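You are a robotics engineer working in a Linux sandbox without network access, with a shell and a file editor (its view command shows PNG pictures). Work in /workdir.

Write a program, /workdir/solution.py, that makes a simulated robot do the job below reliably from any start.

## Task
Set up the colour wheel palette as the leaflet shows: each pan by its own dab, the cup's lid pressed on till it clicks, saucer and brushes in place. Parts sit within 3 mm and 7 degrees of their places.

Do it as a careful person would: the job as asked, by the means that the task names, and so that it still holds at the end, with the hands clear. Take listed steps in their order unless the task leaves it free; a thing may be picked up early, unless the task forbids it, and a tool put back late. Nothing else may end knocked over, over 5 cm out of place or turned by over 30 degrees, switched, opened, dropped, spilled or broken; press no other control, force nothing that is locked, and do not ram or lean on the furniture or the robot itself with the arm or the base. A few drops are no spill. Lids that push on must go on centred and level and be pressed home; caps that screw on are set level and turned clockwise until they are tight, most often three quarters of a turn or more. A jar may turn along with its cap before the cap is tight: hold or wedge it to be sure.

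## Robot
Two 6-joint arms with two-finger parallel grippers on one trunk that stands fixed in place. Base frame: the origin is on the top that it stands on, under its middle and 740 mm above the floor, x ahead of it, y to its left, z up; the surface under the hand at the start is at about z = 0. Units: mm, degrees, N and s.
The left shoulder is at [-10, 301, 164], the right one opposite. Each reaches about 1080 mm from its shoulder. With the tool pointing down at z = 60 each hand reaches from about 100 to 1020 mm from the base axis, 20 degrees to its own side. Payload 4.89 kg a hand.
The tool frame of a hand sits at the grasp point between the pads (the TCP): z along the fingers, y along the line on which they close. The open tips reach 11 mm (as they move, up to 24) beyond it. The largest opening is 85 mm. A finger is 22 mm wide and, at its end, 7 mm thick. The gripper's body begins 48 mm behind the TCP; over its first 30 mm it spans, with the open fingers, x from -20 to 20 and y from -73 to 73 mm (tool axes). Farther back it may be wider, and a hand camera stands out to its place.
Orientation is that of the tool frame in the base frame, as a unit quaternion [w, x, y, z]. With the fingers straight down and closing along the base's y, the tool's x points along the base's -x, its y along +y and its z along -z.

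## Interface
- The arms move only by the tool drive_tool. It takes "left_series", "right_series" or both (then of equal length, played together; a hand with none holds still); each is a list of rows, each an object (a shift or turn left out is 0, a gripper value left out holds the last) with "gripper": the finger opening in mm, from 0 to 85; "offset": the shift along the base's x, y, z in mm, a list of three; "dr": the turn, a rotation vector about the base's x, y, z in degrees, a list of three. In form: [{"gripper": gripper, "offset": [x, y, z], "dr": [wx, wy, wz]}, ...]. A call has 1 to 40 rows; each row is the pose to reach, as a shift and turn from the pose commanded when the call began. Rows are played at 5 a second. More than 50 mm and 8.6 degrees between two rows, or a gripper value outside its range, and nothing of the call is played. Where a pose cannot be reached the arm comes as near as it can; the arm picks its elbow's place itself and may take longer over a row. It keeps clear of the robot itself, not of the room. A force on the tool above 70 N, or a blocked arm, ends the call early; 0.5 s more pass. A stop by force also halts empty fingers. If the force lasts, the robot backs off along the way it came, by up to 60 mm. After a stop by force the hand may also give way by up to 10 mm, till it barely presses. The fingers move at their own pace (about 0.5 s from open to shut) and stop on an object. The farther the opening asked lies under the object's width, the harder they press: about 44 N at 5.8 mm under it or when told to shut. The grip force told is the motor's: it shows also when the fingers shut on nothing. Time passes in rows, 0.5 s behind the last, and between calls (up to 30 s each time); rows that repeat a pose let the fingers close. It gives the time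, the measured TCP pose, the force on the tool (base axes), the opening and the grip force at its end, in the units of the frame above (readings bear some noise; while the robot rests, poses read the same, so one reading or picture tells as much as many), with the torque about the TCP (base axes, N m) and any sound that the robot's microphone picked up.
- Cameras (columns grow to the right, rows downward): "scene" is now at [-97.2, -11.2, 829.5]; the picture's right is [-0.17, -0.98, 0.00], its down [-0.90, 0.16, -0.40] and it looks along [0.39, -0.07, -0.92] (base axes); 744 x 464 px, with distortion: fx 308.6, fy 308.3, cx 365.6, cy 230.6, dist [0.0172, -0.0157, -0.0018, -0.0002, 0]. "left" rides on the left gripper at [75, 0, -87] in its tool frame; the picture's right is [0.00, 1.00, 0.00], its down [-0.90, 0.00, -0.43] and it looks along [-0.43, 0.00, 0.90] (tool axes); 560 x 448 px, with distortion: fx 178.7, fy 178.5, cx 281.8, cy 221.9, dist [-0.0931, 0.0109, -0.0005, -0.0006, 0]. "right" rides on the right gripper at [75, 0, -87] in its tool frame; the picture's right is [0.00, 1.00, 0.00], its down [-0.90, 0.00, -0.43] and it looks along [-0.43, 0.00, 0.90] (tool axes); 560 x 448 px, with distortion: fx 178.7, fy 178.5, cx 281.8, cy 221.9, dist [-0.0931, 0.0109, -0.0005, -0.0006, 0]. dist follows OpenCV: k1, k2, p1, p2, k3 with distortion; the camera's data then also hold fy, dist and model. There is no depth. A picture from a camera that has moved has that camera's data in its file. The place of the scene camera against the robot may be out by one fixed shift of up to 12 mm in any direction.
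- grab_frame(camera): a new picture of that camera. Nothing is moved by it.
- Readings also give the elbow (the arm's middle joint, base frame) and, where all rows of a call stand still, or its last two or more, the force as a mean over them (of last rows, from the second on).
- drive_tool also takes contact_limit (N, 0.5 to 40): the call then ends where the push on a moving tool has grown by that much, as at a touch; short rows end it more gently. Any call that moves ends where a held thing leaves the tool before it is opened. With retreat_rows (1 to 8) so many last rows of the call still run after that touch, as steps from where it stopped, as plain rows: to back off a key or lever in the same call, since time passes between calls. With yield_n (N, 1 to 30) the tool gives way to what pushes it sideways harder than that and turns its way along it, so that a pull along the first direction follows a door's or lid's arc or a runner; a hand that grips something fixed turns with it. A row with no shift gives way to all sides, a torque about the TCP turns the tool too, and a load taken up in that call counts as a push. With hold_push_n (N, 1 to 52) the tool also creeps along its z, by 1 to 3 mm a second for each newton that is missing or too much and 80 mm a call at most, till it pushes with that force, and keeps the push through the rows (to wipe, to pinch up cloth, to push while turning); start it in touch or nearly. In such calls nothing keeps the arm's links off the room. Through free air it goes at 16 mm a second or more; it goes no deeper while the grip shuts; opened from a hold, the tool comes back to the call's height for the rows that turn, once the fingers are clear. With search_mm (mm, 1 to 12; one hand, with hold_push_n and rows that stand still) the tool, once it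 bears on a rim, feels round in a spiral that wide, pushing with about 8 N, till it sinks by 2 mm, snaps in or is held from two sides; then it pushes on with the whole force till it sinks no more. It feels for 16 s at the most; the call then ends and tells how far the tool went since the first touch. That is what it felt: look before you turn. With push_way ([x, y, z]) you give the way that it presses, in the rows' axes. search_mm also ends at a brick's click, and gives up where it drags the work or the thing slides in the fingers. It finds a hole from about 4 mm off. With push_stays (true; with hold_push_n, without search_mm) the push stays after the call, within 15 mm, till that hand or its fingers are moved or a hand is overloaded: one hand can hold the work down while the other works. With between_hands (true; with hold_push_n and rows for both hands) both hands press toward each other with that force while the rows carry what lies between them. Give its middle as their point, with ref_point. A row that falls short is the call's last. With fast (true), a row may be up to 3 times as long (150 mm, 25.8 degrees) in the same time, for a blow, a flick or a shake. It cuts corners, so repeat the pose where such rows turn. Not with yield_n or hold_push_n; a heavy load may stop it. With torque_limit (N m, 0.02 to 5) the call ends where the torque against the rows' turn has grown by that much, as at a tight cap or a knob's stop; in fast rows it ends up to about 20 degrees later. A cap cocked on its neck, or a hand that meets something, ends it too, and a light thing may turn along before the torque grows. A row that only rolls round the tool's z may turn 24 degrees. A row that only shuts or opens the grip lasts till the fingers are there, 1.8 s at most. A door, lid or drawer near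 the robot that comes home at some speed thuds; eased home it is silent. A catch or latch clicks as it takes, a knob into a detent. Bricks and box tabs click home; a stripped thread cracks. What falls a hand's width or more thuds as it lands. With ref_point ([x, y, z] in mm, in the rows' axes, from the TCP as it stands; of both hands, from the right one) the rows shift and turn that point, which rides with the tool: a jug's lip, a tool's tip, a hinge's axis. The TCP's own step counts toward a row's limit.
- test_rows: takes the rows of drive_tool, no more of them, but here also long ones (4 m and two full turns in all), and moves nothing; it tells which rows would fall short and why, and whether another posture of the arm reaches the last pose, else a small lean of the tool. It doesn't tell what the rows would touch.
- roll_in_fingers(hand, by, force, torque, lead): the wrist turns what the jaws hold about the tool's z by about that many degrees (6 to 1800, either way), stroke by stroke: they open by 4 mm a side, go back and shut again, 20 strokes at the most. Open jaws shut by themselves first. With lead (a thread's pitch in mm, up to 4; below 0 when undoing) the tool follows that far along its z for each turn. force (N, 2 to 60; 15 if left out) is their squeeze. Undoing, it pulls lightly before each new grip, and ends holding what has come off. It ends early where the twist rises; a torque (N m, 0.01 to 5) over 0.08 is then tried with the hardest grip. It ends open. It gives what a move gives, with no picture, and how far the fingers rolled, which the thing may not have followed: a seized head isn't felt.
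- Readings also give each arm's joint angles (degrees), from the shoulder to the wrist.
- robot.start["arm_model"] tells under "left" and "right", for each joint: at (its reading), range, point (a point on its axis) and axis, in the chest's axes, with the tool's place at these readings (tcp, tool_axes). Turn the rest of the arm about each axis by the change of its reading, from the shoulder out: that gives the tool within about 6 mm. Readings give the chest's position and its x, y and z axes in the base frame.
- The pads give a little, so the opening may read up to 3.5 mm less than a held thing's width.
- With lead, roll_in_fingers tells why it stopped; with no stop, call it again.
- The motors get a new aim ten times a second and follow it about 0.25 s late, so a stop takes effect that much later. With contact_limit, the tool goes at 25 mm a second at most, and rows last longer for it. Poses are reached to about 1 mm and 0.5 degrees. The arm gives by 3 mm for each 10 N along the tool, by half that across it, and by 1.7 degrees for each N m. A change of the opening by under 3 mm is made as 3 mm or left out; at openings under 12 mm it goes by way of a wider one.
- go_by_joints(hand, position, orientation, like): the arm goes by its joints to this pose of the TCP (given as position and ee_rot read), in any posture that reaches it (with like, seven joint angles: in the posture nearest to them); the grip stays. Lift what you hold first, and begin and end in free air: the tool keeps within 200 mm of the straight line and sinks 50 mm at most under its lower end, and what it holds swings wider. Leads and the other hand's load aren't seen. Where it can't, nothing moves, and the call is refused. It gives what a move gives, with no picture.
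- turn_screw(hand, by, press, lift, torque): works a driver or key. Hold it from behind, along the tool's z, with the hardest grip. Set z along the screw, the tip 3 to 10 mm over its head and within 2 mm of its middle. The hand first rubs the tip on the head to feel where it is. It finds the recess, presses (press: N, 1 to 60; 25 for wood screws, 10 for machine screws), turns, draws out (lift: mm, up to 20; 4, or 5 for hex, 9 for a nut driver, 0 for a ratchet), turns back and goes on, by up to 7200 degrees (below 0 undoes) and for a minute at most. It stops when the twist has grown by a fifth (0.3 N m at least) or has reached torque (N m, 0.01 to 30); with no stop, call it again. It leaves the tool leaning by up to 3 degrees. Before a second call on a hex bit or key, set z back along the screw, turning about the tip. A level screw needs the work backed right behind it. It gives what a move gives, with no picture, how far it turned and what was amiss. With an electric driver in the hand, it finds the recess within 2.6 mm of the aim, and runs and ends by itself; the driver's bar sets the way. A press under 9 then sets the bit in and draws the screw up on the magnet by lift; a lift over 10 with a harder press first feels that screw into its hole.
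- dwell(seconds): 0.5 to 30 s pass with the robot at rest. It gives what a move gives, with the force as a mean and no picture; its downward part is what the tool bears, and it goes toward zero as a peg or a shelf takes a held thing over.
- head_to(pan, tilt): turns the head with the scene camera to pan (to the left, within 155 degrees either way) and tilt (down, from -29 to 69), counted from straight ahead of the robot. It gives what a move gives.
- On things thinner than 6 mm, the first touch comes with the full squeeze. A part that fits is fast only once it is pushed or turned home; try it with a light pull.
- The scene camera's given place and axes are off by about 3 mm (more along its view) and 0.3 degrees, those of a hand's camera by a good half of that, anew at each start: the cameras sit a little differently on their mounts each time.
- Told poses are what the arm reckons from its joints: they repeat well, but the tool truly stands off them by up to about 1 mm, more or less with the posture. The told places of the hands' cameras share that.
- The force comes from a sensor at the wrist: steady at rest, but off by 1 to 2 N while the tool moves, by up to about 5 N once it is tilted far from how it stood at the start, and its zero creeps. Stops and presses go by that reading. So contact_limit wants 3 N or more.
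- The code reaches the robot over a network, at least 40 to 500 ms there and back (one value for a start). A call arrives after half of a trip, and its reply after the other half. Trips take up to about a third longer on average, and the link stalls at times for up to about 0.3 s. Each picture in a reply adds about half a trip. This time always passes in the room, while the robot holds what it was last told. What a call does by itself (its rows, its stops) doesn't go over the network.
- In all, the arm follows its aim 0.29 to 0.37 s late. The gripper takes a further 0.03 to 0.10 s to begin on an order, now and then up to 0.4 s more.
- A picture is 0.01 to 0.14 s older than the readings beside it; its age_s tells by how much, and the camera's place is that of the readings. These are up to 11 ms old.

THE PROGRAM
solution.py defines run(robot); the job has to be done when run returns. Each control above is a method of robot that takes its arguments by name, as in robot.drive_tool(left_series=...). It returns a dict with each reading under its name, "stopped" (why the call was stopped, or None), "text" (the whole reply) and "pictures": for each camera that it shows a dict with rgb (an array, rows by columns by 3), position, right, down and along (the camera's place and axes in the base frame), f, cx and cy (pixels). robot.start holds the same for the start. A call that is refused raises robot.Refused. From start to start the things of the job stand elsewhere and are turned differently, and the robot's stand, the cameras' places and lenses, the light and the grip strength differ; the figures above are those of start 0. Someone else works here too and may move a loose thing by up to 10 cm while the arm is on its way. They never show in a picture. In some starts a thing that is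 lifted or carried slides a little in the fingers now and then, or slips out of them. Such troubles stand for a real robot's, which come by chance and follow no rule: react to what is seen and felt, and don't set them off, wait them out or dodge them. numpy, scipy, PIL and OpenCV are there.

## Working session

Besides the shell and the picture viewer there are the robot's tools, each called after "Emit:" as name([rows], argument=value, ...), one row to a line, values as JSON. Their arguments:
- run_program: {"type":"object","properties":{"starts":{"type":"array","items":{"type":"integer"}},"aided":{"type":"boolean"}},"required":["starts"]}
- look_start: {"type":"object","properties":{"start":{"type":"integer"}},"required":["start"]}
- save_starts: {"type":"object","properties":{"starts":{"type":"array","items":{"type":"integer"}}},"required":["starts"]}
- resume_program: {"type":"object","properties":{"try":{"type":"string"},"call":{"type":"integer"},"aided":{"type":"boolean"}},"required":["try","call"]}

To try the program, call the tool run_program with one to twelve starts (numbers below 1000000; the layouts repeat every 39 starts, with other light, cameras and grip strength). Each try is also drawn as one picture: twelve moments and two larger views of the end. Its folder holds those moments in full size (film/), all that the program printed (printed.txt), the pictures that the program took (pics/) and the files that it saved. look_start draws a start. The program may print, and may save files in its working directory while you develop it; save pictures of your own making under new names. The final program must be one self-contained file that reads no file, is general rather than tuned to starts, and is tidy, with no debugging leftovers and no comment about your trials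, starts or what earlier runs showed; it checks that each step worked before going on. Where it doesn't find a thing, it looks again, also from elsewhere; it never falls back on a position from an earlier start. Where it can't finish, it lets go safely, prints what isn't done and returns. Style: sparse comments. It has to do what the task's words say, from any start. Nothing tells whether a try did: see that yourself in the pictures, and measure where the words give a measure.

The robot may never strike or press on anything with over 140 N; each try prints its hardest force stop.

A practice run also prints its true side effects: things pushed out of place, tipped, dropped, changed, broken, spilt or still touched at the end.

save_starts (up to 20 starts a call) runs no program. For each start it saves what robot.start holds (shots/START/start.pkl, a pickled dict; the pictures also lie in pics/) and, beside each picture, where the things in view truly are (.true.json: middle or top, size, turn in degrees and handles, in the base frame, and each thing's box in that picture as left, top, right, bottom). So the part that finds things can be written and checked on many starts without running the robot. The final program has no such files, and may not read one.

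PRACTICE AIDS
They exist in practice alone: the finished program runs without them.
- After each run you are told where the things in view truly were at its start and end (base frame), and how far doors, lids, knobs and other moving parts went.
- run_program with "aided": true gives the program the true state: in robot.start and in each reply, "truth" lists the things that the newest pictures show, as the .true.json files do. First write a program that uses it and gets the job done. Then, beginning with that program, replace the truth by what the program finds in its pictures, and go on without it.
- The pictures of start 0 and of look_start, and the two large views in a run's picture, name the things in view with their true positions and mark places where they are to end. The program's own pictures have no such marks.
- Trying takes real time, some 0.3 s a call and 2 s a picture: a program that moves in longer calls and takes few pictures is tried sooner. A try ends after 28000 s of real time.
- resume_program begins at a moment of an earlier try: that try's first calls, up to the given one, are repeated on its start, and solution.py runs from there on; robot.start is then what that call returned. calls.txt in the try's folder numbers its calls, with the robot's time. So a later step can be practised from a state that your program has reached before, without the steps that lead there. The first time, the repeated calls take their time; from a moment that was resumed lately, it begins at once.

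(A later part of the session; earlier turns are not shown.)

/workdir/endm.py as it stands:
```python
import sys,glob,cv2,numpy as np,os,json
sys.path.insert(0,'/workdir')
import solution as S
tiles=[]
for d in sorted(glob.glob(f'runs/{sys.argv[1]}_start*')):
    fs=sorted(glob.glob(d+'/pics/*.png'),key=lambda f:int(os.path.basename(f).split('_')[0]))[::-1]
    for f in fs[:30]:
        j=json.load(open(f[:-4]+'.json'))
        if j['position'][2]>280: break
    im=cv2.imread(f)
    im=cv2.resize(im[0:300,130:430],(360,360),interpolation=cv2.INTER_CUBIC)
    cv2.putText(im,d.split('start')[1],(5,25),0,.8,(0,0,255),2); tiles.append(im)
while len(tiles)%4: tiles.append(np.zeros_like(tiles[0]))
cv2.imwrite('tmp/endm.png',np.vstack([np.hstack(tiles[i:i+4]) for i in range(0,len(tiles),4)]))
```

Emit:
run_program(starts=[39002,39005,39006,39009,39013,39016,39019,39021,39027,39030,39034,39037], aided=false)

```text
start 39002: the program ran to its end; ended at 802 s after 522 calls; force stops 0; side effects: none; picture: runs/069_start39002/film.png
truly, at the start (base frame, mm): colour wheel palette middle [301.0, -118.0, 18.0], turned -80.0 degrees; blue paint pan middle [177.0, 299.0, 8.0], turned 53.0 degrees; orange paint pan middle [217.0, 180.0, 14.0], turned 2.0 degrees; black paint pan middle [217.0, 112.0, 14.0], turned 12.0 degrees; green paint pan middle [281.0, 280.0, 14.0], turned 158.0 degrees; pink paint pan middle [323.0, 226.0, 14.0], turned -51.0 degrees; grey paint pan middle [317.0, 99.0, 14.0], turned 122.0 degrees; red paint pan middle [189.0, -347.0, 14.0], turned -158.0 degrees; teal paint pan middle [217.0, -420.0, 14.0], turned -12.0 degrees; brown paint pan middle [218.0, -508.0, 14.0], turned -50.0 degrees; yellow paint pan middle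 [267.0, -344.0, 14.0], turned 132.0 degrees; purple paint pan middle [272.0, -456.0, 14.0], turned -98.0 degrees; beige paint pan middle [340.0, -538.0, 11.0], turned 15.0 degrees; wash brush middle [362.0, -432.0, 76.0], turned -90.0 degrees; quill brush middle [362.0, -494.0, 76.0], turned -90.0 degrees; water cup middle [397.0, 131.0, 28.0], turned 28.0 degrees
truly, at the end (base frame, mm): colour wheel palette middle [301.0, -121.0, 18.0], turned -80.0 degrees; blue paint pan middle [248.0, -179.0, 17.0], turned -140.0 degrees; orange paint pan middle [370.0, -157.0, 17.0], turned -20.0 degrees; black paint pan middle [328.0, -64.0, 17.0], turned 70.0 degrees; green paint pan middle [235.0, -107.0, 17.0], turned 160.0 degrees; pink paint pan middle [316.0, -203.0, 17.0], turned 100.0 degrees; grey paint pan middle [358.0, -86.0, 17.0], turned 40.0 degrees; red paint pan middle [350.0, -187.0, 17.0], turned -49.0 degrees; teal paint pan middle [232.0, -145.0, 17.0], turned 10.0 degrees; brown paint pan middle [290.0, -61.0, 17.0], turned -80.0 degrees; yellow paint pan middle [374.0, -119.0, 17.0], turned -169.0 degrees; purple paint pan middle [278.0, -200.0, 17.0], turned -111.0 degrees; beige paint pan middle [256.0, -77.0, 17.0], turned 130.0 degrees; wash brush middle [358.0, -248.0, 79.0], turned -91.0 degrees; quill brush middle [292.0, -260.0, 79.0], turned -89.0 degrees; water cup middle [302.0, -133.0, 31.0], turned 28.0 degrees
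Everything is in its place.

start 39005: the program ran to its end; ended at 777 s after 545 calls; force stops 0; side effects: none; picture: runs/069_start39005/film.png
truly, at the start (base frame, mm): colour wheel palette middle [316.0, -18.0, 18.0], turned -91.0 degrees; blue paint pan middle [212.0, 390.0, 13.0], turned -41.0 degrees; orange paint pan middle [178.0, 252.0, 13.0], turned -25.0 degrees; black paint pan middle [237.0, 224.0, 14.0], turned 158.0 degrees; green paint pan middle [259.0, 330.0, 14.0], turned -54.0 degrees; pink paint pan middle [287.0, 280.0, 14.0], turned -1.0 degrees; grey paint pan middle [287.0, 212.0, 14.0], turned 4.0 degrees; red paint pan middle [197.0, -213.0, 8.0], turned -142.0 degrees; teal paint pan middle [214.0, -342.0, 14.0], turned -16.0 degrees; brown paint pan middle [233.0, -414.0, 14.0], turned 89.0 degrees; yellow paint pan middle [272.0, -295.0, 14.0], turned 79.0 degrees; purple paint pan middle [316.0, -343.0, 14.0], turned -36.0 degrees; beige paint pan middle [280.0, -415.0, 14.0], turned 7.0 degrees; wash brush middle [358.0, -364.0, 76.0], turned -94.0 degrees; quill brush middle [354.0, -426.0, 76.0], turned -94.0 degrees; water cup middle [379.0, 196.0, 28.0], turned 5.0 degrees
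truly, at the end (base frame, mm): colour wheel palette middle [316.0, -18.0, 18.0], turned -91.0 degrees; blue paint pan middle [253.0, -65.0, 17.0], turned 29.0 degrees; orange paint pan middle [377.0, -66.0, 17.0], turned 149.0 degrees; black paint pan middle [352.0, 32.0, 17.0], turned -121.0 degrees; green paint pan middle [253.0, 8.0, 17.0], turned -31.0 degrees; pink paint pan middle [314.0, -101.0, 17.0], turned -91.0 degrees; grey paint pan middle [379.0, 6.0, 17.0], turned 29.0 degrees; red paint pan middle [350.0, -93.0, 17.0], turned -61.0 degrees; teal paint pan middle [244.0, -28.0, 17.0], turned -1.0 degrees; brown paint pan middle [316.0, 43.0, 17.0], turned 89.0 degrees; yellow paint pan middle [388.0, -31.0, 17.0], turned -1.0 degrees; purple paint pan middle [278.0, -91.0, 17.0], turned 59.0 degrees; beige paint pan middle [281.0, 34.0, 17.0], turned 119.0 degrees; wash brush middle [347.0, -153.0, 79.0], turned -86.0 degrees; quill brush middle [281.0, -152.0, 79.0], turned -85.0 degrees; water cup middle [315.0, -29.0, 31.0], turned 14.0 degrees
Everything is in its place.

start 39006: the program ran to its end; ended at 781 s after 533 calls; force stops 0; side effects: none; picture: runs/069_start39006/film.png
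truly, at the start (base frame, mm): colour wheel palette middle [300.0, -10.0, 18.0], turned 98.0 degrees; blue paint pan middle [236.0, 339.0, 14.0], turned -71.0 degrees; orange paint pan middle [217.0, 280.0, 14.0], turned 2.0 degrees; black paint pan middle [243.0, 231.0, 14.0], turned -94.0 degrees; green paint pan middle [287.0, 348.0, 14.0], turned -13.0 degrees; pink paint pan middle [287.0, 280.0, 14.0], turned -1.0 degrees; grey paint pan middle [287.0, 212.0, 14.0], turned 4.0 degrees; red paint pan middle [190.0, -253.0, 14.0], turned 26.0 degrees; teal paint pan middle [236.0, -324.0, 14.0], turned -118.0 degrees; brown paint pan middle [243.0, -380.0, 14.0], turned -67.0 degrees; yellow paint pan middle [270.0, -247.0, 14.0], turned 127.0 degrees; purple paint pan middle [308.0, -324.0, 14.0], turned -54.0 degrees; beige paint pan middle [284.0, -438.0, 11.0], turned -38.0 degrees; wash brush middle [362.0, -332.0, 76.0], turned -90.0 degrees; quill brush middle [362.0, -394.0, 76.0], turned -90.0 degrees; water cup middle [372.0, 202.0, 28.0], turned -72.0 degrees
truly, at the end (base frame, mm): colour wheel palette middle [300.0, -10.0, 18.0], turned 98.0 degrees; blue paint pan middle [355.0, 45.0, 17.0], turned -143.0 degrees; orange paint pan middle [231.0, 28.0, 17.0], turned -23.0 degrees; black paint pan middle [270.0, -65.0, 17.0], turned -112.0 degrees; green paint pan middle [365.0, -26.0, 17.0], turned -22.0 degrees; pink paint pan middle [288.0, 72.0, 17.0], turned -82.0 degrees; grey paint pan middle [241.0, -43.0, 17.0], turned 37.0 degrees; red paint pan middle [254.0, 58.0, 17.0], turned 128.0 degrees; teal paint pan middle [370.0, 11.0, 17.0], turned 8.0 degrees; brown paint pan middle [308.0, -70.0, 17.0], turned -82.0 degrees; yellow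 paint pan middle [227.0, -8.0, 17.0], turned -172.0 degrees; purple paint pan middle [325.0, 67.0, 17.0], turned 68.0 degrees; beige paint pan middle [342.0, -56.0, 17.0], turned -53.0 degrees; wash brush middle [249.0, 120.0, 79.0], turned -94.0 degrees; quill brush middle [315.0, 128.0, 79.0], turned -72.0 degrees; water cup middle [297.0, 2.0, 31.0], turned -75.0 degrees
blue pan: the hand stopped short of the grip
Everything is in its place.

start 39009: the program ran to its end; ended at 1006 s after 660 calls; force stops 0; side effects: none; picture: runs/069_start39009/film.png
truly, at the start (base frame, mm): colour wheel palette middle [244.0, -31.0, 18.0], turned 13.0 degrees; blue paint pan middle [180.0, 366.0, 14.0], turned -101.0 degrees; orange paint pan middle [223.0, 282.0, 14.0], turned -35.0 degrees; black paint pan middle [222.0, 203.0, 14.0], turned 98.0 degrees; green paint pan middle [275.0, 370.0, 14.0], turned -11.0 degrees; pink paint pan middle [277.0, 302.0, 14.0], turned 0.0 degrees; grey paint pan middle [283.0, 255.0, 14.0], turned 5.0 degrees; red paint pan middle [174.0, -221.0, 12.0], turned -29.0 degrees; teal paint pan middle [174.0, -344.0, 12.0], turned 39.0 degrees; brown paint pan middle [185.0, -405.0, 14.0], turned 53.0 degrees; yellow paint pan middle [338.0, -264.0, 14.0], turned -45.0 degrees; purple paint pan middle [271.0, -325.0, 14.0], turned 107.0 degrees; beige paint pan middle [288.0, -439.0, 11.0], turned -59.0 degrees; wash brush middle [362.0, -332.0, 76.0], turned -90.0 degrees; quill brush middle [362.0, -394.0, 76.0], turned -90.0 degrees; water cup middle [359.0, 271.0, 28.0], turned -16.0 degrees
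truly, at the end (base frame, mm): colour wheel palette middle [241.0, -33.0, 18.0], turned 15.0 degrees; blue paint pan middle [303.0, -80.0, 17.0], turned 135.0 degrees; orange paint pan middle [271.0, 40.0, 17.0], turned -105.0 degrees; black paint pan middle [182.0, -12.0, 17.0], turned 165.0 degrees; green paint pan middle [233.0, -99.0, 17.0], turned 75.0 degrees; pink paint pan middle [321.0, -11.0, 17.0], turned 15.0 degrees; grey paint pan middle [201.0, 21.0, 17.0], turned -45.0 degrees; red paint pan middle [303.0, 21.0, 17.0], turned -135.0 degrees; teal paint pan middle [271.0, -100.0, 17.0], turned 106.0 degrees; brown paint pan middle [183.0, -48.0, 17.0], turned 15.0 degrees; yellow paint pan middle [234.0, 40.0, 17.0], turned 105.0 degrees; purple paint pan middle [321.0, -48.0, 17.0], turned 165.0 degrees; beige paint pan middle [201.0, -80.0, 17.0], turned 45.0 degrees; wash brush middle [363.0, 35.0, 79.0], turned -95.0 degrees; quill brush middle [380.0, -30.0, 79.0], turned -55.0 degrees; water cup middle [251.0, -30.0, 31.0], turned -62.0 degrees
red pan: it is not where it was
Everything is in its place.

start 39013: the program ran to its end; ended at 1238 s after 777 calls; force stops 0; side effects: none; picture: runs/069_start39013/film.png
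truly, at the start (base frame, mm): colour wheel palette middle [309.0, -22.0, 18.0], turned -95.0 degrees; orange paint pan middle [187.0, 299.0, 14.0], turned -69.0 degrees; black paint pan middle [221.0, 213.0, 14.0], turned 13.0 degrees; green paint pan middle [298.0, 367.0, 14.0], turned 112.0 degrees; pink paint pan middle [290.0, 282.0, 14.0], turned 0.0 degrees; grey paint pan middle [294.0, 184.0, 14.0], turned -19.0 degrees; red paint pan middle [234.0, -246.0, 14.0], turned -139.0 degrees; teal paint pan middle [233.0, -308.0, 14.0], turned -10.0 degrees; brown paint pan middle [226.0, -398.0, 14.0], turned 130.0 degrees; yellow paint pan middle [287.0, -252.0, 14.0], turned -8.0 degrees; purple paint pan middle [307.0, -343.0, 14.0], turned -122.0 degrees; beige paint pan middle [334.0, -438.0, 12.0], turned 130.0 degrees; wash brush middle [362.0, -332.0, 76.0], turned -90.0 degrees; quill brush middle [362.0, -394.0, 76.0], turned -90.0 degrees; water cup middle [366.0, 215.0, 28.0], turned -89.0 degrees; glazed saucer middle [349.0, -280.0, 15.0], turned 96.0 degrees
truly, at the end (base frame, mm): colour wheel palette middle [307.0, -24.0, 18.0], turned -95.0 degrees; blue paint pan middle [241.0, -66.0, 17.0], turned -155.0 degrees; orange paint pan middle [365.0, -77.0, 17.0], turned -35.0 degrees; black paint pan middle [348.0, 22.0, 17.0], turned -125.0 degrees; green paint pan middle [248.0, 6.0, 17.0], turned 144.0 degrees; pink paint pan middle [300.0, -108.0, 17.0], turned -95.0 degrees; grey paint pan middle [372.0, -6.0, 17.0], turned 25.0 degrees; red paint pan middle [336.0, -101.0, 17.0], turned -65.0 degrees; teal paint pan middle [235.0, -29.0, 17.0], turned -5.0 degrees; brown paint pan middle [313.0, 36.0, 17.0], turned -96.0 degrees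; yellow paint pan middle [378.0, -43.0, 17.0], turned -5.0 degrees; purple paint pan middle [265.0, -95.0, 17.0], turned -125.0 degrees; beige paint pan middle [277.0, 30.0, 17.0], turned 115.0 degrees; wash brush middle [328.0, -163.0, 79.0], turned -86.0 degrees; quill brush middle [262.0, -156.0, 79.0], turned -85.0 degrees; water cup middle [306.0, -37.0, 31.0], turned -84.0 degrees
blue pan: it is not where it was
blue pan: it is not where it was
blue pan: the grip missed (15.8 mm)
blue pan: it is not where it was
blue pan: it is not where it was
blue pan: the hand stopped short of the grip
Everything is in its place.

start 39016: the program ran to its end; ended at 916 s after 626 calls; force stops 0; side effects: none; picture: runs/069_start39016/film.png
truly, at the start (base frame, mm): colour wheel palette middle [317.0, -104.0, 18.0], turned -91.0 degrees; blue paint pan middle [194.0, 230.0, 14.0], turned -32.0 degrees; orange paint pan middle [175.0, 179.0, 12.0], turned -168.0 degrees; black paint pan middle [203.0, 118.0, 14.0], turned -22.0 degrees; green paint pan middle [288.0, 260.0, 14.0], turned 58.0 degrees; pink paint pan middle [346.0, 163.0, 14.0], turned -169.0 degrees; grey paint pan middle [287.0, 112.0, 14.0], turned 4.0 degrees; red paint pan middle [179.0, -318.0, 13.0], turned 2.0 degrees; teal paint pan middle [217.0, -420.0, 14.0], turned -12.0 degrees; brown paint pan middle [237.0, -474.0, 14.0], turned 101.0 degrees; yellow paint pan middle [268.0, -336.0, 14.0], turned 97.0 degrees; purple paint pan middle [265.0, -414.0, 14.0], turned -85.0 degrees; beige paint pan middle [319.0, -475.0, 14.0], turned 148.0 degrees; wash brush middle [362.0, -432.0, 76.0], turned -90.0 degrees; quill brush middle [362.0, -494.0, 76.0], turned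 -90.0 degrees; water cup middle [385.0, 103.0, 28.0], turned -93.0 degrees
truly, at the end (base frame, mm): colour wheel palette middle [319.0, -106.0, 18.0], turned -92.0 degrees; blue paint pan middle [256.0, -151.0, 17.0], turned 28.0 degrees; orange paint pan middle [380.0, -155.0, 17.0], turned 148.0 degrees; black paint pan middle [357.0, -56.0, 17.0], turned -122.0 degrees; green paint pan middle [258.0, -79.0, 17.0], turned -32.0 degrees; pink paint pan middle [317.0, -189.0, 17.0], turned 88.0 degrees; grey paint pan middle [383.0, -83.0, 17.0], turned 28.0 degrees; red paint pan middle [352.0, -180.0, 17.0], turned -62.0 degrees; teal paint pan middle [246.0, -115.0, 17.0], turned -2.0 degrees; brown paint pan middle [321.0, -45.0, 17.0], turned 88.0 degrees; yellow paint pan middle [390.0, -119.0, 17.0], turned -2.0 degrees; purple paint pan middle [281.0, -178.0, 17.0], turned -122.0 degrees; beige paint pan middle [285.0, -54.0, 17.0], turned -61.0 degrees; wash brush middle [348.0, -242.0, 79.0], turned -82.0 degrees; quill brush middle [282.0, -240.0, 79.0], turned -82.0 degrees; water cup middle [318.0, -117.0, 31.0], turned -84.0 degrees
blue pan: the looks at it do not agree
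quill brush: it is not where it was
Everything is in its place.

start 39019: the program ran to its end; ended at 740 s after 559 calls; force stops 0; side effects: none; picture: runs/069_start39019/film.png
truly, at the start (base frame, mm): colour wheel palette middle [233.0, -28.0, 18.0], turned 4.0 degrees; blue paint pan middle [211.0, 273.0, 14.0], turned 33.0 degrees; orange paint pan middle [171.0, 225.0, 11.0], turned -96.0 degrees; black paint pan middle [176.0, 167.0, 13.0], turned -145.0 degrees; green paint pan middle [299.0, 286.0, 14.0], turned 155.0 degrees; pink paint pan middle [269.0, 216.0, 14.0], turned -80.0 degrees; grey paint pan middle [287.0, 162.0, 14.0], turned 4.0 degrees; red paint pan middle [166.0, -280.0, 11.0], turned 86.0 degrees; teal paint pan middle [197.0, -382.0, 14.0], turned -24.0 degrees; brown paint pan middle [220.0, -471.0, 14.0], turned 66.0 degrees; yellow paint pan middle [283.0, -270.0, 14.0], turned 44.0 degrees; purple paint pan middle [278.0, -353.0, 14.0], turned 147.0 degrees; beige paint pan middle [388.0, -487.0, 11.0], turned -19.0 degrees; wash brush middle [362.0, -382.0, 76.0], turned -90.0 degrees; quill brush middle [362.0, -444.0, 76.0], turned -90.0 degrees; water cup middle [362.0, 162.0, 28.0], turned -90.0 degrees
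truly, at the end (base frame, mm): colour wheel palette middle [232.0, -30.0, 18.0], turned 5.0 degrees; blue paint pan middle [285.0, -87.0, 17.0], turned -55.0 degrees; orange paint pan middle [275.0, 37.0, 17.0], turned -115.0 degrees; black paint pan middle [179.0, 2.0, 17.0], turned 155.0 degrees; green paint pan middle [213.0, -93.0, 17.0], turned 65.0 degrees; pink paint pan middle [316.0, -23.0, 17.0], turned 5.0 degrees; grey paint pan middle [203.0, 30.0, 17.0], turned -55.0 degrees; red paint pan middle [303.0, 13.0, 17.0], turned 35.0 degrees; teal paint pan middle [250.0, -100.0, 17.0], turned 95.0 degrees; brown paint pan middle [172.0, -35.0, 17.0], turned -175.0 degrees; yellow paint pan middle [238.0, 43.0, 17.0], turned 95.0 degrees; purple paint pan middle [309.0, -59.0, 17.0], turned 154.0 degrees; beige paint pan middle [185.0, -69.0, 17.0], turned 35.0 degrees; wash brush middle [365.0, 14.0, 79.0], turned -85.0 degrees; quill brush middle [370.0, -52.0, 79.0], turned -85.0 degrees; water cup middle [244.0, -28.0, 31.0], turned -79.0 degrees
Everything is in its place.

start 39021: the program ran to its end; ended at 944 s after 636 calls; force stops 0; side effects: none; picture: runs/069_start39021/film.png
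truly, at the start (base frame, mm): colour wheel palette middle [311.0, -129.0, 18.0], turned -95.0 degrees; blue paint pan middle [236.0, 249.0, 14.0], turned -26.0 degrees; orange paint pan middle [172.0, 201.0, 11.0], turned -92.0 degrees; black paint pan middle [189.0, 126.0, 14.0], turned -101.0 degrees; green paint pan middle [318.0, 288.0, 13.0], turned 96.0 degrees; pink paint pan middle [287.0, 180.0, 14.0], turned -1.0 degrees; grey paint pan middle [270.0, 111.0, 14.0], turned -29.0 degrees; red paint pan middle [193.0, -341.0, 14.0], turned -134.0 degrees; teal paint pan middle [208.0, -432.0, 14.0], turned -79.0 degrees; brown paint pan middle [258.0, -538.0, 11.0], turned -12.0 degrees; yellow paint pan middle [249.0, -342.0, 14.0], turned 115.0 degrees; purple paint pan middle [297.0, -421.0, 14.0], turned -154.0 degrees; beige paint pan middle [287.0, -488.0, 14.0], turned 11.0 degrees; wash brush middle [362.0, -432.0, 76.0], turned -90.0 degrees; quill brush middle [362.0, -494.0, 76.0], turned -90.0 degrees; water cup middle [362.0, 112.0, 28.0], turned -90.0 degrees
truly, at the end (base frame, mm): colour wheel palette middle [310.0, -131.0, 18.0], turned -95.0 degrees; blue paint pan middle [244.0, -173.0, 17.0], turned 25.0 degrees; orange paint pan middle [369.0, -184.0, 17.0], turned 145.0 degrees; black paint pan middle [351.0, -84.0, 17.0], turned -125.0 degrees; green paint pan middle [250.0, -102.0, 17.0], turned 145.0 degrees; pink paint pan middle [304.0, -214.0, 17.0], turned -95.0 degrees; grey paint pan middle [375.0, -112.0, 17.0], turned 26.0 degrees; red paint pan middle [340.0, -208.0, 17.0], turned -64.0 degrees; teal paint pan middle [238.0, -137.0, 17.0], turned -4.0 degrees; brown paint pan middle [315.0, -71.0, 17.0], turned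 -94.0 degrees; yellow paint pan middle [381.0, -149.0, 17.0], turned 176.0 degrees; purple paint pan middle [268.0, -202.0, 17.0], turned -125.0 degrees; beige paint pan middle [279.0, -78.0, 17.0], turned 115.0 degrees; wash brush middle [333.0, -269.0, 79.0], turned -84.0 degrees; quill brush middle [267.0, -264.0, 79.0], turned -84.0 degrees; water cup middle [309.0, -143.0, 31.0], turned -83.0 degrees
saucer: stopped while lifting
Everything is in its place.

start 39027: the program ran to its end; ended at 955 s after 546 calls; force stops 0; side effects: none; picture: runs/069_start39027/film.png
truly, at the start (base frame, mm): colour wheel palette middle [302.0, -20.0, 18.0], turned -90.0 degrees; blue paint pan middle [212.0, 394.0, 14.0], turned 140.0 degrees; orange paint pan middle [212.0, 294.0, 14.0], turned -5.0 degrees; black paint pan middle [181.0, 205.0, 14.0], turned -53.0 degrees; green paint pan middle [330.0, 319.0, 14.0], turned 88.0 degrees; pink paint pan middle [282.0, 285.0, 14.0], turned -8.0 degrees; grey paint pan middle [251.0, 211.0, 14.0], turned 69.0 degrees; red paint pan middle [184.0, -244.0, 14.0], turned 19.0 degrees; teal paint pan middle [189.0, -298.0, 14.0], turned 178.0 degrees; brown paint pan middle [179.0, -421.0, 14.0], turned -150.0 degrees; yellow paint pan middle [244.0, -211.0, 13.0], turned -160.0 degrees; purple paint pan middle [287.0, -320.0, 14.0], turned -9.0 degrees; beige paint pan middle [326.0, -438.0, 11.0], turned 171.0 degrees; wash brush middle [362.0, -332.0, 76.0], turned -90.0 degrees; quill brush middle [362.0, -394.0, 76.0], turned -90.0 degrees; water cup middle [367.0, 186.0, 28.0], turned -99.0 degrees
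truly, at the end (base frame, mm): colour wheel palette middle [302.0, -22.0, 18.0], turned -90.0 degrees; blue paint pan middle [239.0, -69.0, 17.0], turned -150.0 degrees; orange paint pan middle [364.0, -69.0, 17.0], turned -29.0 degrees; black paint pan middle [337.0, 30.0, 17.0], turned 60.0 degrees; green paint pan middle [240.0, 3.0, 17.0], turned 150.0 degrees; pink paint pan middle [302.0, -105.0, 17.0], turned -89.0 degrees; grey paint pan middle [363.0, 3.0, 17.0], turned 31.0 degrees; red paint pan middle [337.0, -95.0, 17.0], turned 120.0 degrees; teal paint pan middle [230.0, -33.0, 17.0], turned -180.0 degrees; brown paint pan middle [302.0, 39.0, 17.0], turned -90.0 degrees; yellow paint pan middle [374.0, -33.0, 17.0], turned -180.0 degrees; purple paint pan middle [266.0, -96.0, 17.0], turned 60.0 degrees; beige paint pan middle [266.0, 29.0, 17.0], turned -60.0 degrees; wash brush middle [336.0, -156.0, 79.0], turned -99.0 degrees; quill brush middle [269.0, -156.0, 79.0], turned -80.0 degrees; water cup middle [302.0, -34.0, 31.0], turned -109.0 degrees
purple pan: it is not where it was
Everything is in its place.

start 39030: the program ran to its end; ended at 764 s after 562 calls; force stops 0; side effects: none; picture: runs/069_start39030/film.png
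truly, at the start (base frame, mm): colour wheel palette middle [302.0, -120.0, 18.0], turned -90.0 degrees; blue paint pan middle [171.0, 263.0, 11.0], turned 98.0 degrees; orange paint pan middle [226.0, 159.0, 14.0], turned 13.0 degrees; black paint pan middle [213.0, 71.0, 12.0], turned -81.0 degrees; green paint pan middle [269.0, 271.0, 14.0], turned 145.0 degrees; pink paint pan middle [321.0, 172.0, 14.0], turned -156.0 degrees; grey paint pan middle [287.0, 114.0, 14.0], turned 3.0 degrees; red paint pan middle [171.0, -349.0, 12.0], turned 58.0 degrees; teal paint pan middle [227.0, -444.0, 14.0], turned -22.0 degrees; brown paint pan middle [173.0, -487.0, 12.0], turned 67.0 degrees; yellow paint pan middle [280.0, -309.0, 13.0], turned 117.0 degrees; purple paint pan middle [305.0, -414.0, 14.0], turned -159.0 degrees; beige paint pan middle [283.0, -520.0, 14.0], turned -99.0 degrees; wash brush middle [362.0, -432.0, 76.0], turned -90.0 degrees; quill brush middle [362.0, -494.0, 76.0], turned -90.0 degrees; water cup middle [362.0, 114.0, 28.0], turned -90.0 degrees
truly, at the end (base frame, mm): colour wheel palette middle [301.0, -120.0, 18.0], turned -90.0 degrees; blue paint pan middle [239.0, -168.0, 17.0], turned -150.0 degrees; orange paint pan middle [363.0, -168.0, 17.0], turned -30.0 degrees; black paint pan middle [337.0, -69.0, 17.0], turned -120.0 degrees; green paint pan middle [239.0, -96.0, 17.0], turned -30.0 degrees; pink paint pan middle [301.0, -204.0, 17.0], turned 89.0 degrees; grey paint pan middle [363.0, -95.0, 17.0], turned 30.0 degrees; red paint pan middle [337.0, -194.0, 17.0], turned 120.0 degrees; teal paint pan middle [230.0, -132.0, 17.0], turned 0.0 degrees; brown paint pan middle [301.0, -59.0, 17.0], turned -90.0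 degrees; yellow paint pan middle [373.0, -132.0, 17.0], turned 0.0 degrees; purple paint pan middle [266.0, -194.0, 17.0], turned -120.0 degrees; beige paint pan middle [265.0, -70.0, 17.0], turned -60.0 degrees; wash brush middle [335.0, -256.0, 79.0], turned -80.0 degrees; quill brush middle [268.0, -255.0, 79.0], turned -40.0 degrees; water cup middle [301.0, -132.0, 31.0], turned -101.0 degrees
Everything is in its place.

start 39034: the program ran to its end; ended at 782 s after 565 calls; force stops 0; side effects: none; picture: runs/069_start39034/film.png
truly, at the start (base frame, mm): colour wheel palette middle [302.0, -20.0, 18.0], turned -90.0 degrees; blue paint pan middle [200.0, 381.0, 14.0], turned 68.0 degrees; orange paint pan middle [213.0, 298.0, 14.0], turned -8.0 degrees; black paint pan middle [197.0, 196.0, 14.0], turned -86.0 degrees; green paint pan middle [277.0, 333.0, 14.0], turned 112.0 degrees; pink paint pan middle [318.0, 271.0, 14.0], turned -74.0 degrees; grey paint pan middle [240.0, 182.0, 13.0], turned 52.0 degrees; red paint pan middle [173.0, -225.0, 12.0], turned -118.0 degrees; brown paint pan middle [207.0, -397.0, 14.0], turned -119.0 degrees; yellow paint pan middle [317.0, -204.0, 11.0], turned 171.0 degrees; purple paint pan middle [312.0, -325.0, 14.0], turned -83.0 degrees; beige paint pan middle [266.0, -402.0, 14.0], turned 161.0 degrees; wash brush middle [362.0, -332.0, 76.0], turned -90.0 degrees; quill brush middle [362.0, -394.0, 76.0], turned -90.0 degrees; water cup middle [401.0, 232.0, 26.0], turned -88.0 degrees; glazed saucer middle [385.0, -259.0, 15.0], turned 117.0 degrees
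truly, at the end (base frame, mm): colour wheel palette middle [302.0, -20.0, 18.0], turned -90.0 degrees; blue paint pan middle [239.0, -68.0, 17.0], turned 30.0 degrees; orange paint pan middle [364.0, -68.0, 17.0], turned 150.0 degrees; black paint pan middle [338.0, 31.0, 17.0], turned -120.0 degrees; green paint pan middle [239.0, 5.0, 17.0], turned 150.0 degrees; pink paint pan middle [302.0, -104.0, 17.0], turned -90.0 degrees; grey paint pan middle [364.0, 4.0, 17.0], turned 30.0 degrees; red paint pan middle [338.0, -95.0, 17.0], turned -60.0 degrees; teal paint pan middle [231.0, -32.0, 17.0], turned 0.0 degrees; brown paint pan middle [302.0, 40.0, 17.0], turned 90.0 degrees; yellow paint pan middle [374.0, -32.0, 17.0], turned 180.0 degrees; purple paint pan middle [266.0, -94.0, 17.0], turned -120.0 degrees; beige paint pan middle [266.0, 30.0, 17.0], turned 120.0 degrees; wash brush middle [335.0, -155.0, 79.0], turned -80.0 degrees; quill brush middle [269.0, -155.0, 79.0], turned -80.0 degrees; water cup middle [302.0, -33.0, 31.0], turned -95.0 degrees
grey pan: it is not where it was
Everything is in its place.

start 39037: the program ran to its end; ended at 932 s after 640 calls; force stops 0; side effects: none; picture: runs/069_start39037/film.png
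truly, at the start (base frame, mm): colour wheel palette middle [235.0, -29.0, 18.0], turned -2.0 degrees; blue paint pan middle [198.0, 311.0, 14.0], turned 13.0 degrees; orange paint pan middle [205.0, 255.0, 14.0], turned 90.0 degrees; black paint pan middle [226.0, 178.0, 14.0], turned 24.0 degrees; green paint pan middle [207.0, 363.0, 12.0], turned -11.0 degrees; pink paint pan middle [281.0, 259.0, 14.0], turned 10.0 degrees; grey paint pan middle [296.0, 219.0, 14.0], turned 1.0 degrees; red paint pan middle [234.0, -207.0, 8.0], turned 178.0 degrees; teal paint pan middle [237.0, -302.0, 14.0], turned -98.0 degrees; brown paint pan middle [226.0, -399.0, 14.0], turned 50.0 degrees; yellow paint pan middle [294.0, -262.0, 14.0], turned -12.0 degrees; purple paint pan middle [296.0, -309.0, 14.0], turned -154.0 degrees; beige paint pan middle [285.0, -397.0, 14.0], turned 7.0 degrees; wash brush middle [363.0, -346.0, 76.0], turned -94.0 degrees; quill brush middle [359.0, -408.0, 76.0], turned -94.0 degrees; water cup middle [398.0, 220.0, 28.0], turned 82.0 degrees
truly, at the end (base frame, mm): colour wheel palette middle [234.0, -27.0, 18.0], turned -2.0 degrees; blue paint pan middle [279.0, -91.0, 17.0], turned -62.0 degrees; orange paint pan middle [284.0, 34.0, 17.0], turned 58.0 degrees; black paint pan middle [185.0, 11.0, 17.0], turned -32.0 degrees; green paint pan middle [208.0, -89.0, 17.0], turned 58.0 degrees; pink paint pan middle [318.0, -31.0, 17.0], turned -2.0 degrees; grey paint pan middle [212.0, 37.0, 17.0], turned -62.0 degrees; red paint pan middle [309.0, 5.0, 17.0], turned -152.0 degrees; teal paint pan middle [243.0, -100.0, 17.0], turned -92.0 degrees; brown paint pan middle [174.0, -25.0, 17.0], turned -2.0 degrees; yellow paint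 pan middle [248.0, 45.0, 17.0], turned 88.0 degrees; purple paint pan middle [307.0, -66.0, 17.0], turned 148.0 degrees; beige paint pan middle [182.0, -62.0, 17.0], turned 28.0 degrees; wash brush middle [371.0, 1.0, 79.0], turned -94.0 degrees; quill brush middle [367.0, -65.0, 79.0], turned -96.0 degrees; water cup middle [245.0, -28.0, 31.0], turned 76.0 degrees
green pan: stopped while lifting
lid: it did not click
Everything is in its place.
```

```bash
cd /workdir && md5sum solution.py && python3 endm.py 069 && ls -la tmp/endm.png && cat chk.py | head -60
```

```text
c73111de2c02ccc3c7697ce491ddde4c  solution.py
-rw-r--r-- 1 agent agent 2484971 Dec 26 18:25 tmp/endm.png
import numpy as np, sys
order='blue orange black green pink grey red teal brown yellow purple beige'.split()
ang=dict(red=30,orange=60,yellow=90,grey=120,black=150,brown=180,beige=210,green=240,teal=270,blue=300,purple=330,pink=0)
def chk(line):
    s,rest=line.split(':'); v=[list(map(float,g.split())) for g in rest.split(';')]
    px,py,yaw=v[0]; u=lambda a:np.array([np.cos(np.radians(a)),np.sin(np.radians(a))])
    c=np.array([px,py])+11.5*u(yaw)
    e=[np.hypot(*(np.array(p[:2])-c-72*u(yaw+ang[n]))) for n,p in zip(order,v[1:13])]
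    a=[abs((p[2]-yaw-ang[n]+90)%180-90) for n,p in zip(order,v[1:13])]
    b=[np.hypot(*(np.array(p[:2])-c-123.6*u(yaw)-33.1*k*u(yaw+90))) for k,p in zip((1,-1),v[13:15])]
    print(s,'pan max %.1f mm %.0f deg; brushes %.1f %.1f; cup %.1f'%(max(e),max(a),*b,np.hypot(*(np.array(v[15][:2])-c))))
for l in sys.stdin:
    if l.strip(): chk(l)
```

View /workdir/tmp/endm.png

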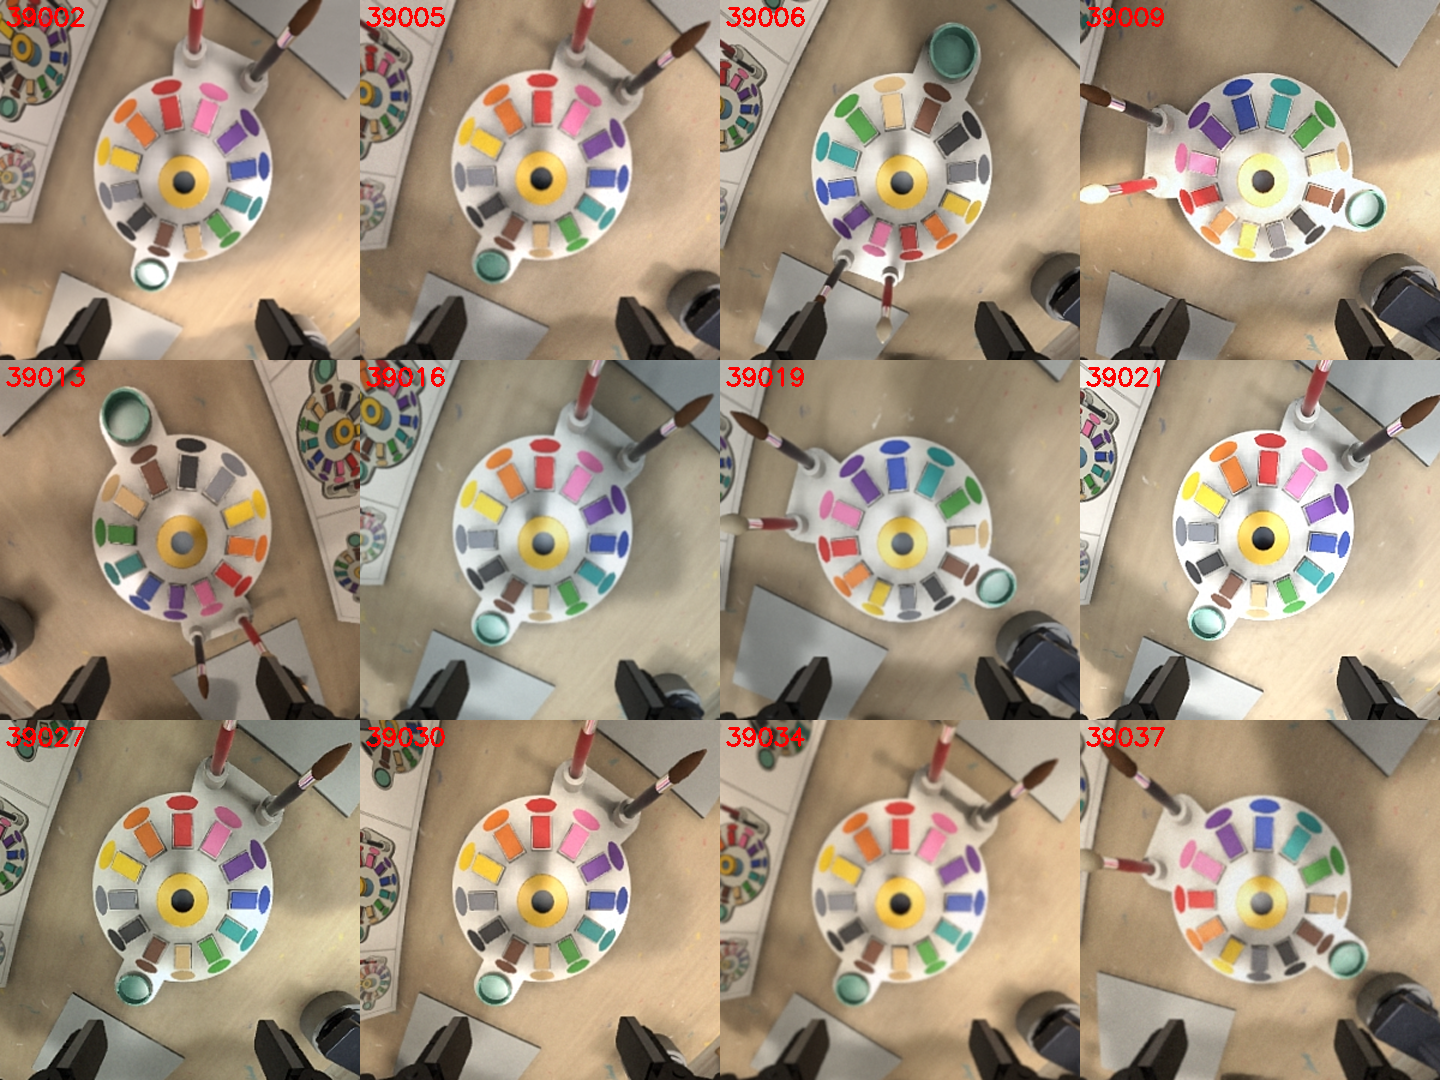

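```bash
cd /workdir && ls -d runs/069* && d=$(ls -d runs/069* | head -1) && ls -R $d | grep -v png | grep -v '\.json' | head -30; grep -rl -i "truly\|true place" runs/069* | head; for d in runs/069*; do echo "== $d"; cat $d/printed.txt | head -40; done
```

```text
runs/069_start39002
runs/069_start39005
runs/069_start39006
runs/069_start39009
runs/069_start39013
runs/069_start39016
runs/069_start39019
runs/069_start39021
runs/069_start39027
runs/069_start39030
runs/069_start39034
runs/069_start39037
runs/069_start39002:
calls.txt
film
pics
printed.txt
solution.py

runs/069_start39002/film:

runs/069_start39002/pics:
runs/069_start39030/pics/516_left.png
== runs/069_start39002
Everything is in its place.
== runs/069_start39005
Everything is in its place.
== runs/069_start39006
blue pan: the hand stopped short of the grip
Everything is in its place.
== runs/069_start39009
red pan: it is not where it was
Everything is in its place.
== runs/069_start39013
blue pan: it is not where it was
blue pan: it is not where it was
blue pan: the grip missed (15.8 mm)
blue pan: it is not where it was
blue pan: it is not where it was
blue pan: the hand stopped short of the grip
Everything is in its place.
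== runs/069_start39016
blue pan: the looks at it do not agree
quill brush: it is not where it was
Everything is in its place.
== runs/069_start39019
Everything is in its place.
== runs/069_start39021
saucer: stopped while lifting
Everything is in its place.
== runs/069_start39027
purple pan: it is not where it was
Everything is in its place.
== runs/069_start39030
Everything is in its place.
== runs/069_start39034
grey pan: it is not where it was
Everything is in its place.
== runs/069_start39037
green pan: stopped while lifting
lid: it did not click
Everything is in its place.
```

```bash
cd /workdir && wc -l solution.py && grep -n "open(\|np.load\|imread\|imwrite\|pickle\|truth\|\.save(" solution.py; grep -n "#" solution.py | head -60; python3 -m pyflakes solution.py 2>&1 | head
```

```text
1802 solution.py
13:# ---------------------------------------------------------------- geometry
87:# ---------------------------------------------------------------- robot model
156:# ---------------------------------------------------------------- pictures
316:# ---------------------------------------------------------------- the palette
318:PAINTS = {  # in the leaflet's order: direction on the wheel, hue, saturation, lightness against the surroundings
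393:# ---------------------------------------------------------------- the parts
800:        hues = (54, 66)  # the second when overexposed
923:# ---------------------------------------------------------------- moving
1130:# ---------------------------------------------------------------- the job
1160:    # ------------------------------------------------------------ the room
1210:    # ------------------------------------------------------------ finding things
1292:        if self.surveys:  # the corner beside the leaflet
1434:    # ------------------------------------------------------------ choosing a grip
1491:    # ------------------------------------------------------------ handling
1639:                if arm.pose[2, 3] > tools[k][2, 3] + 11:  # it has met another thing
python3.13: No module named pyflakes
```

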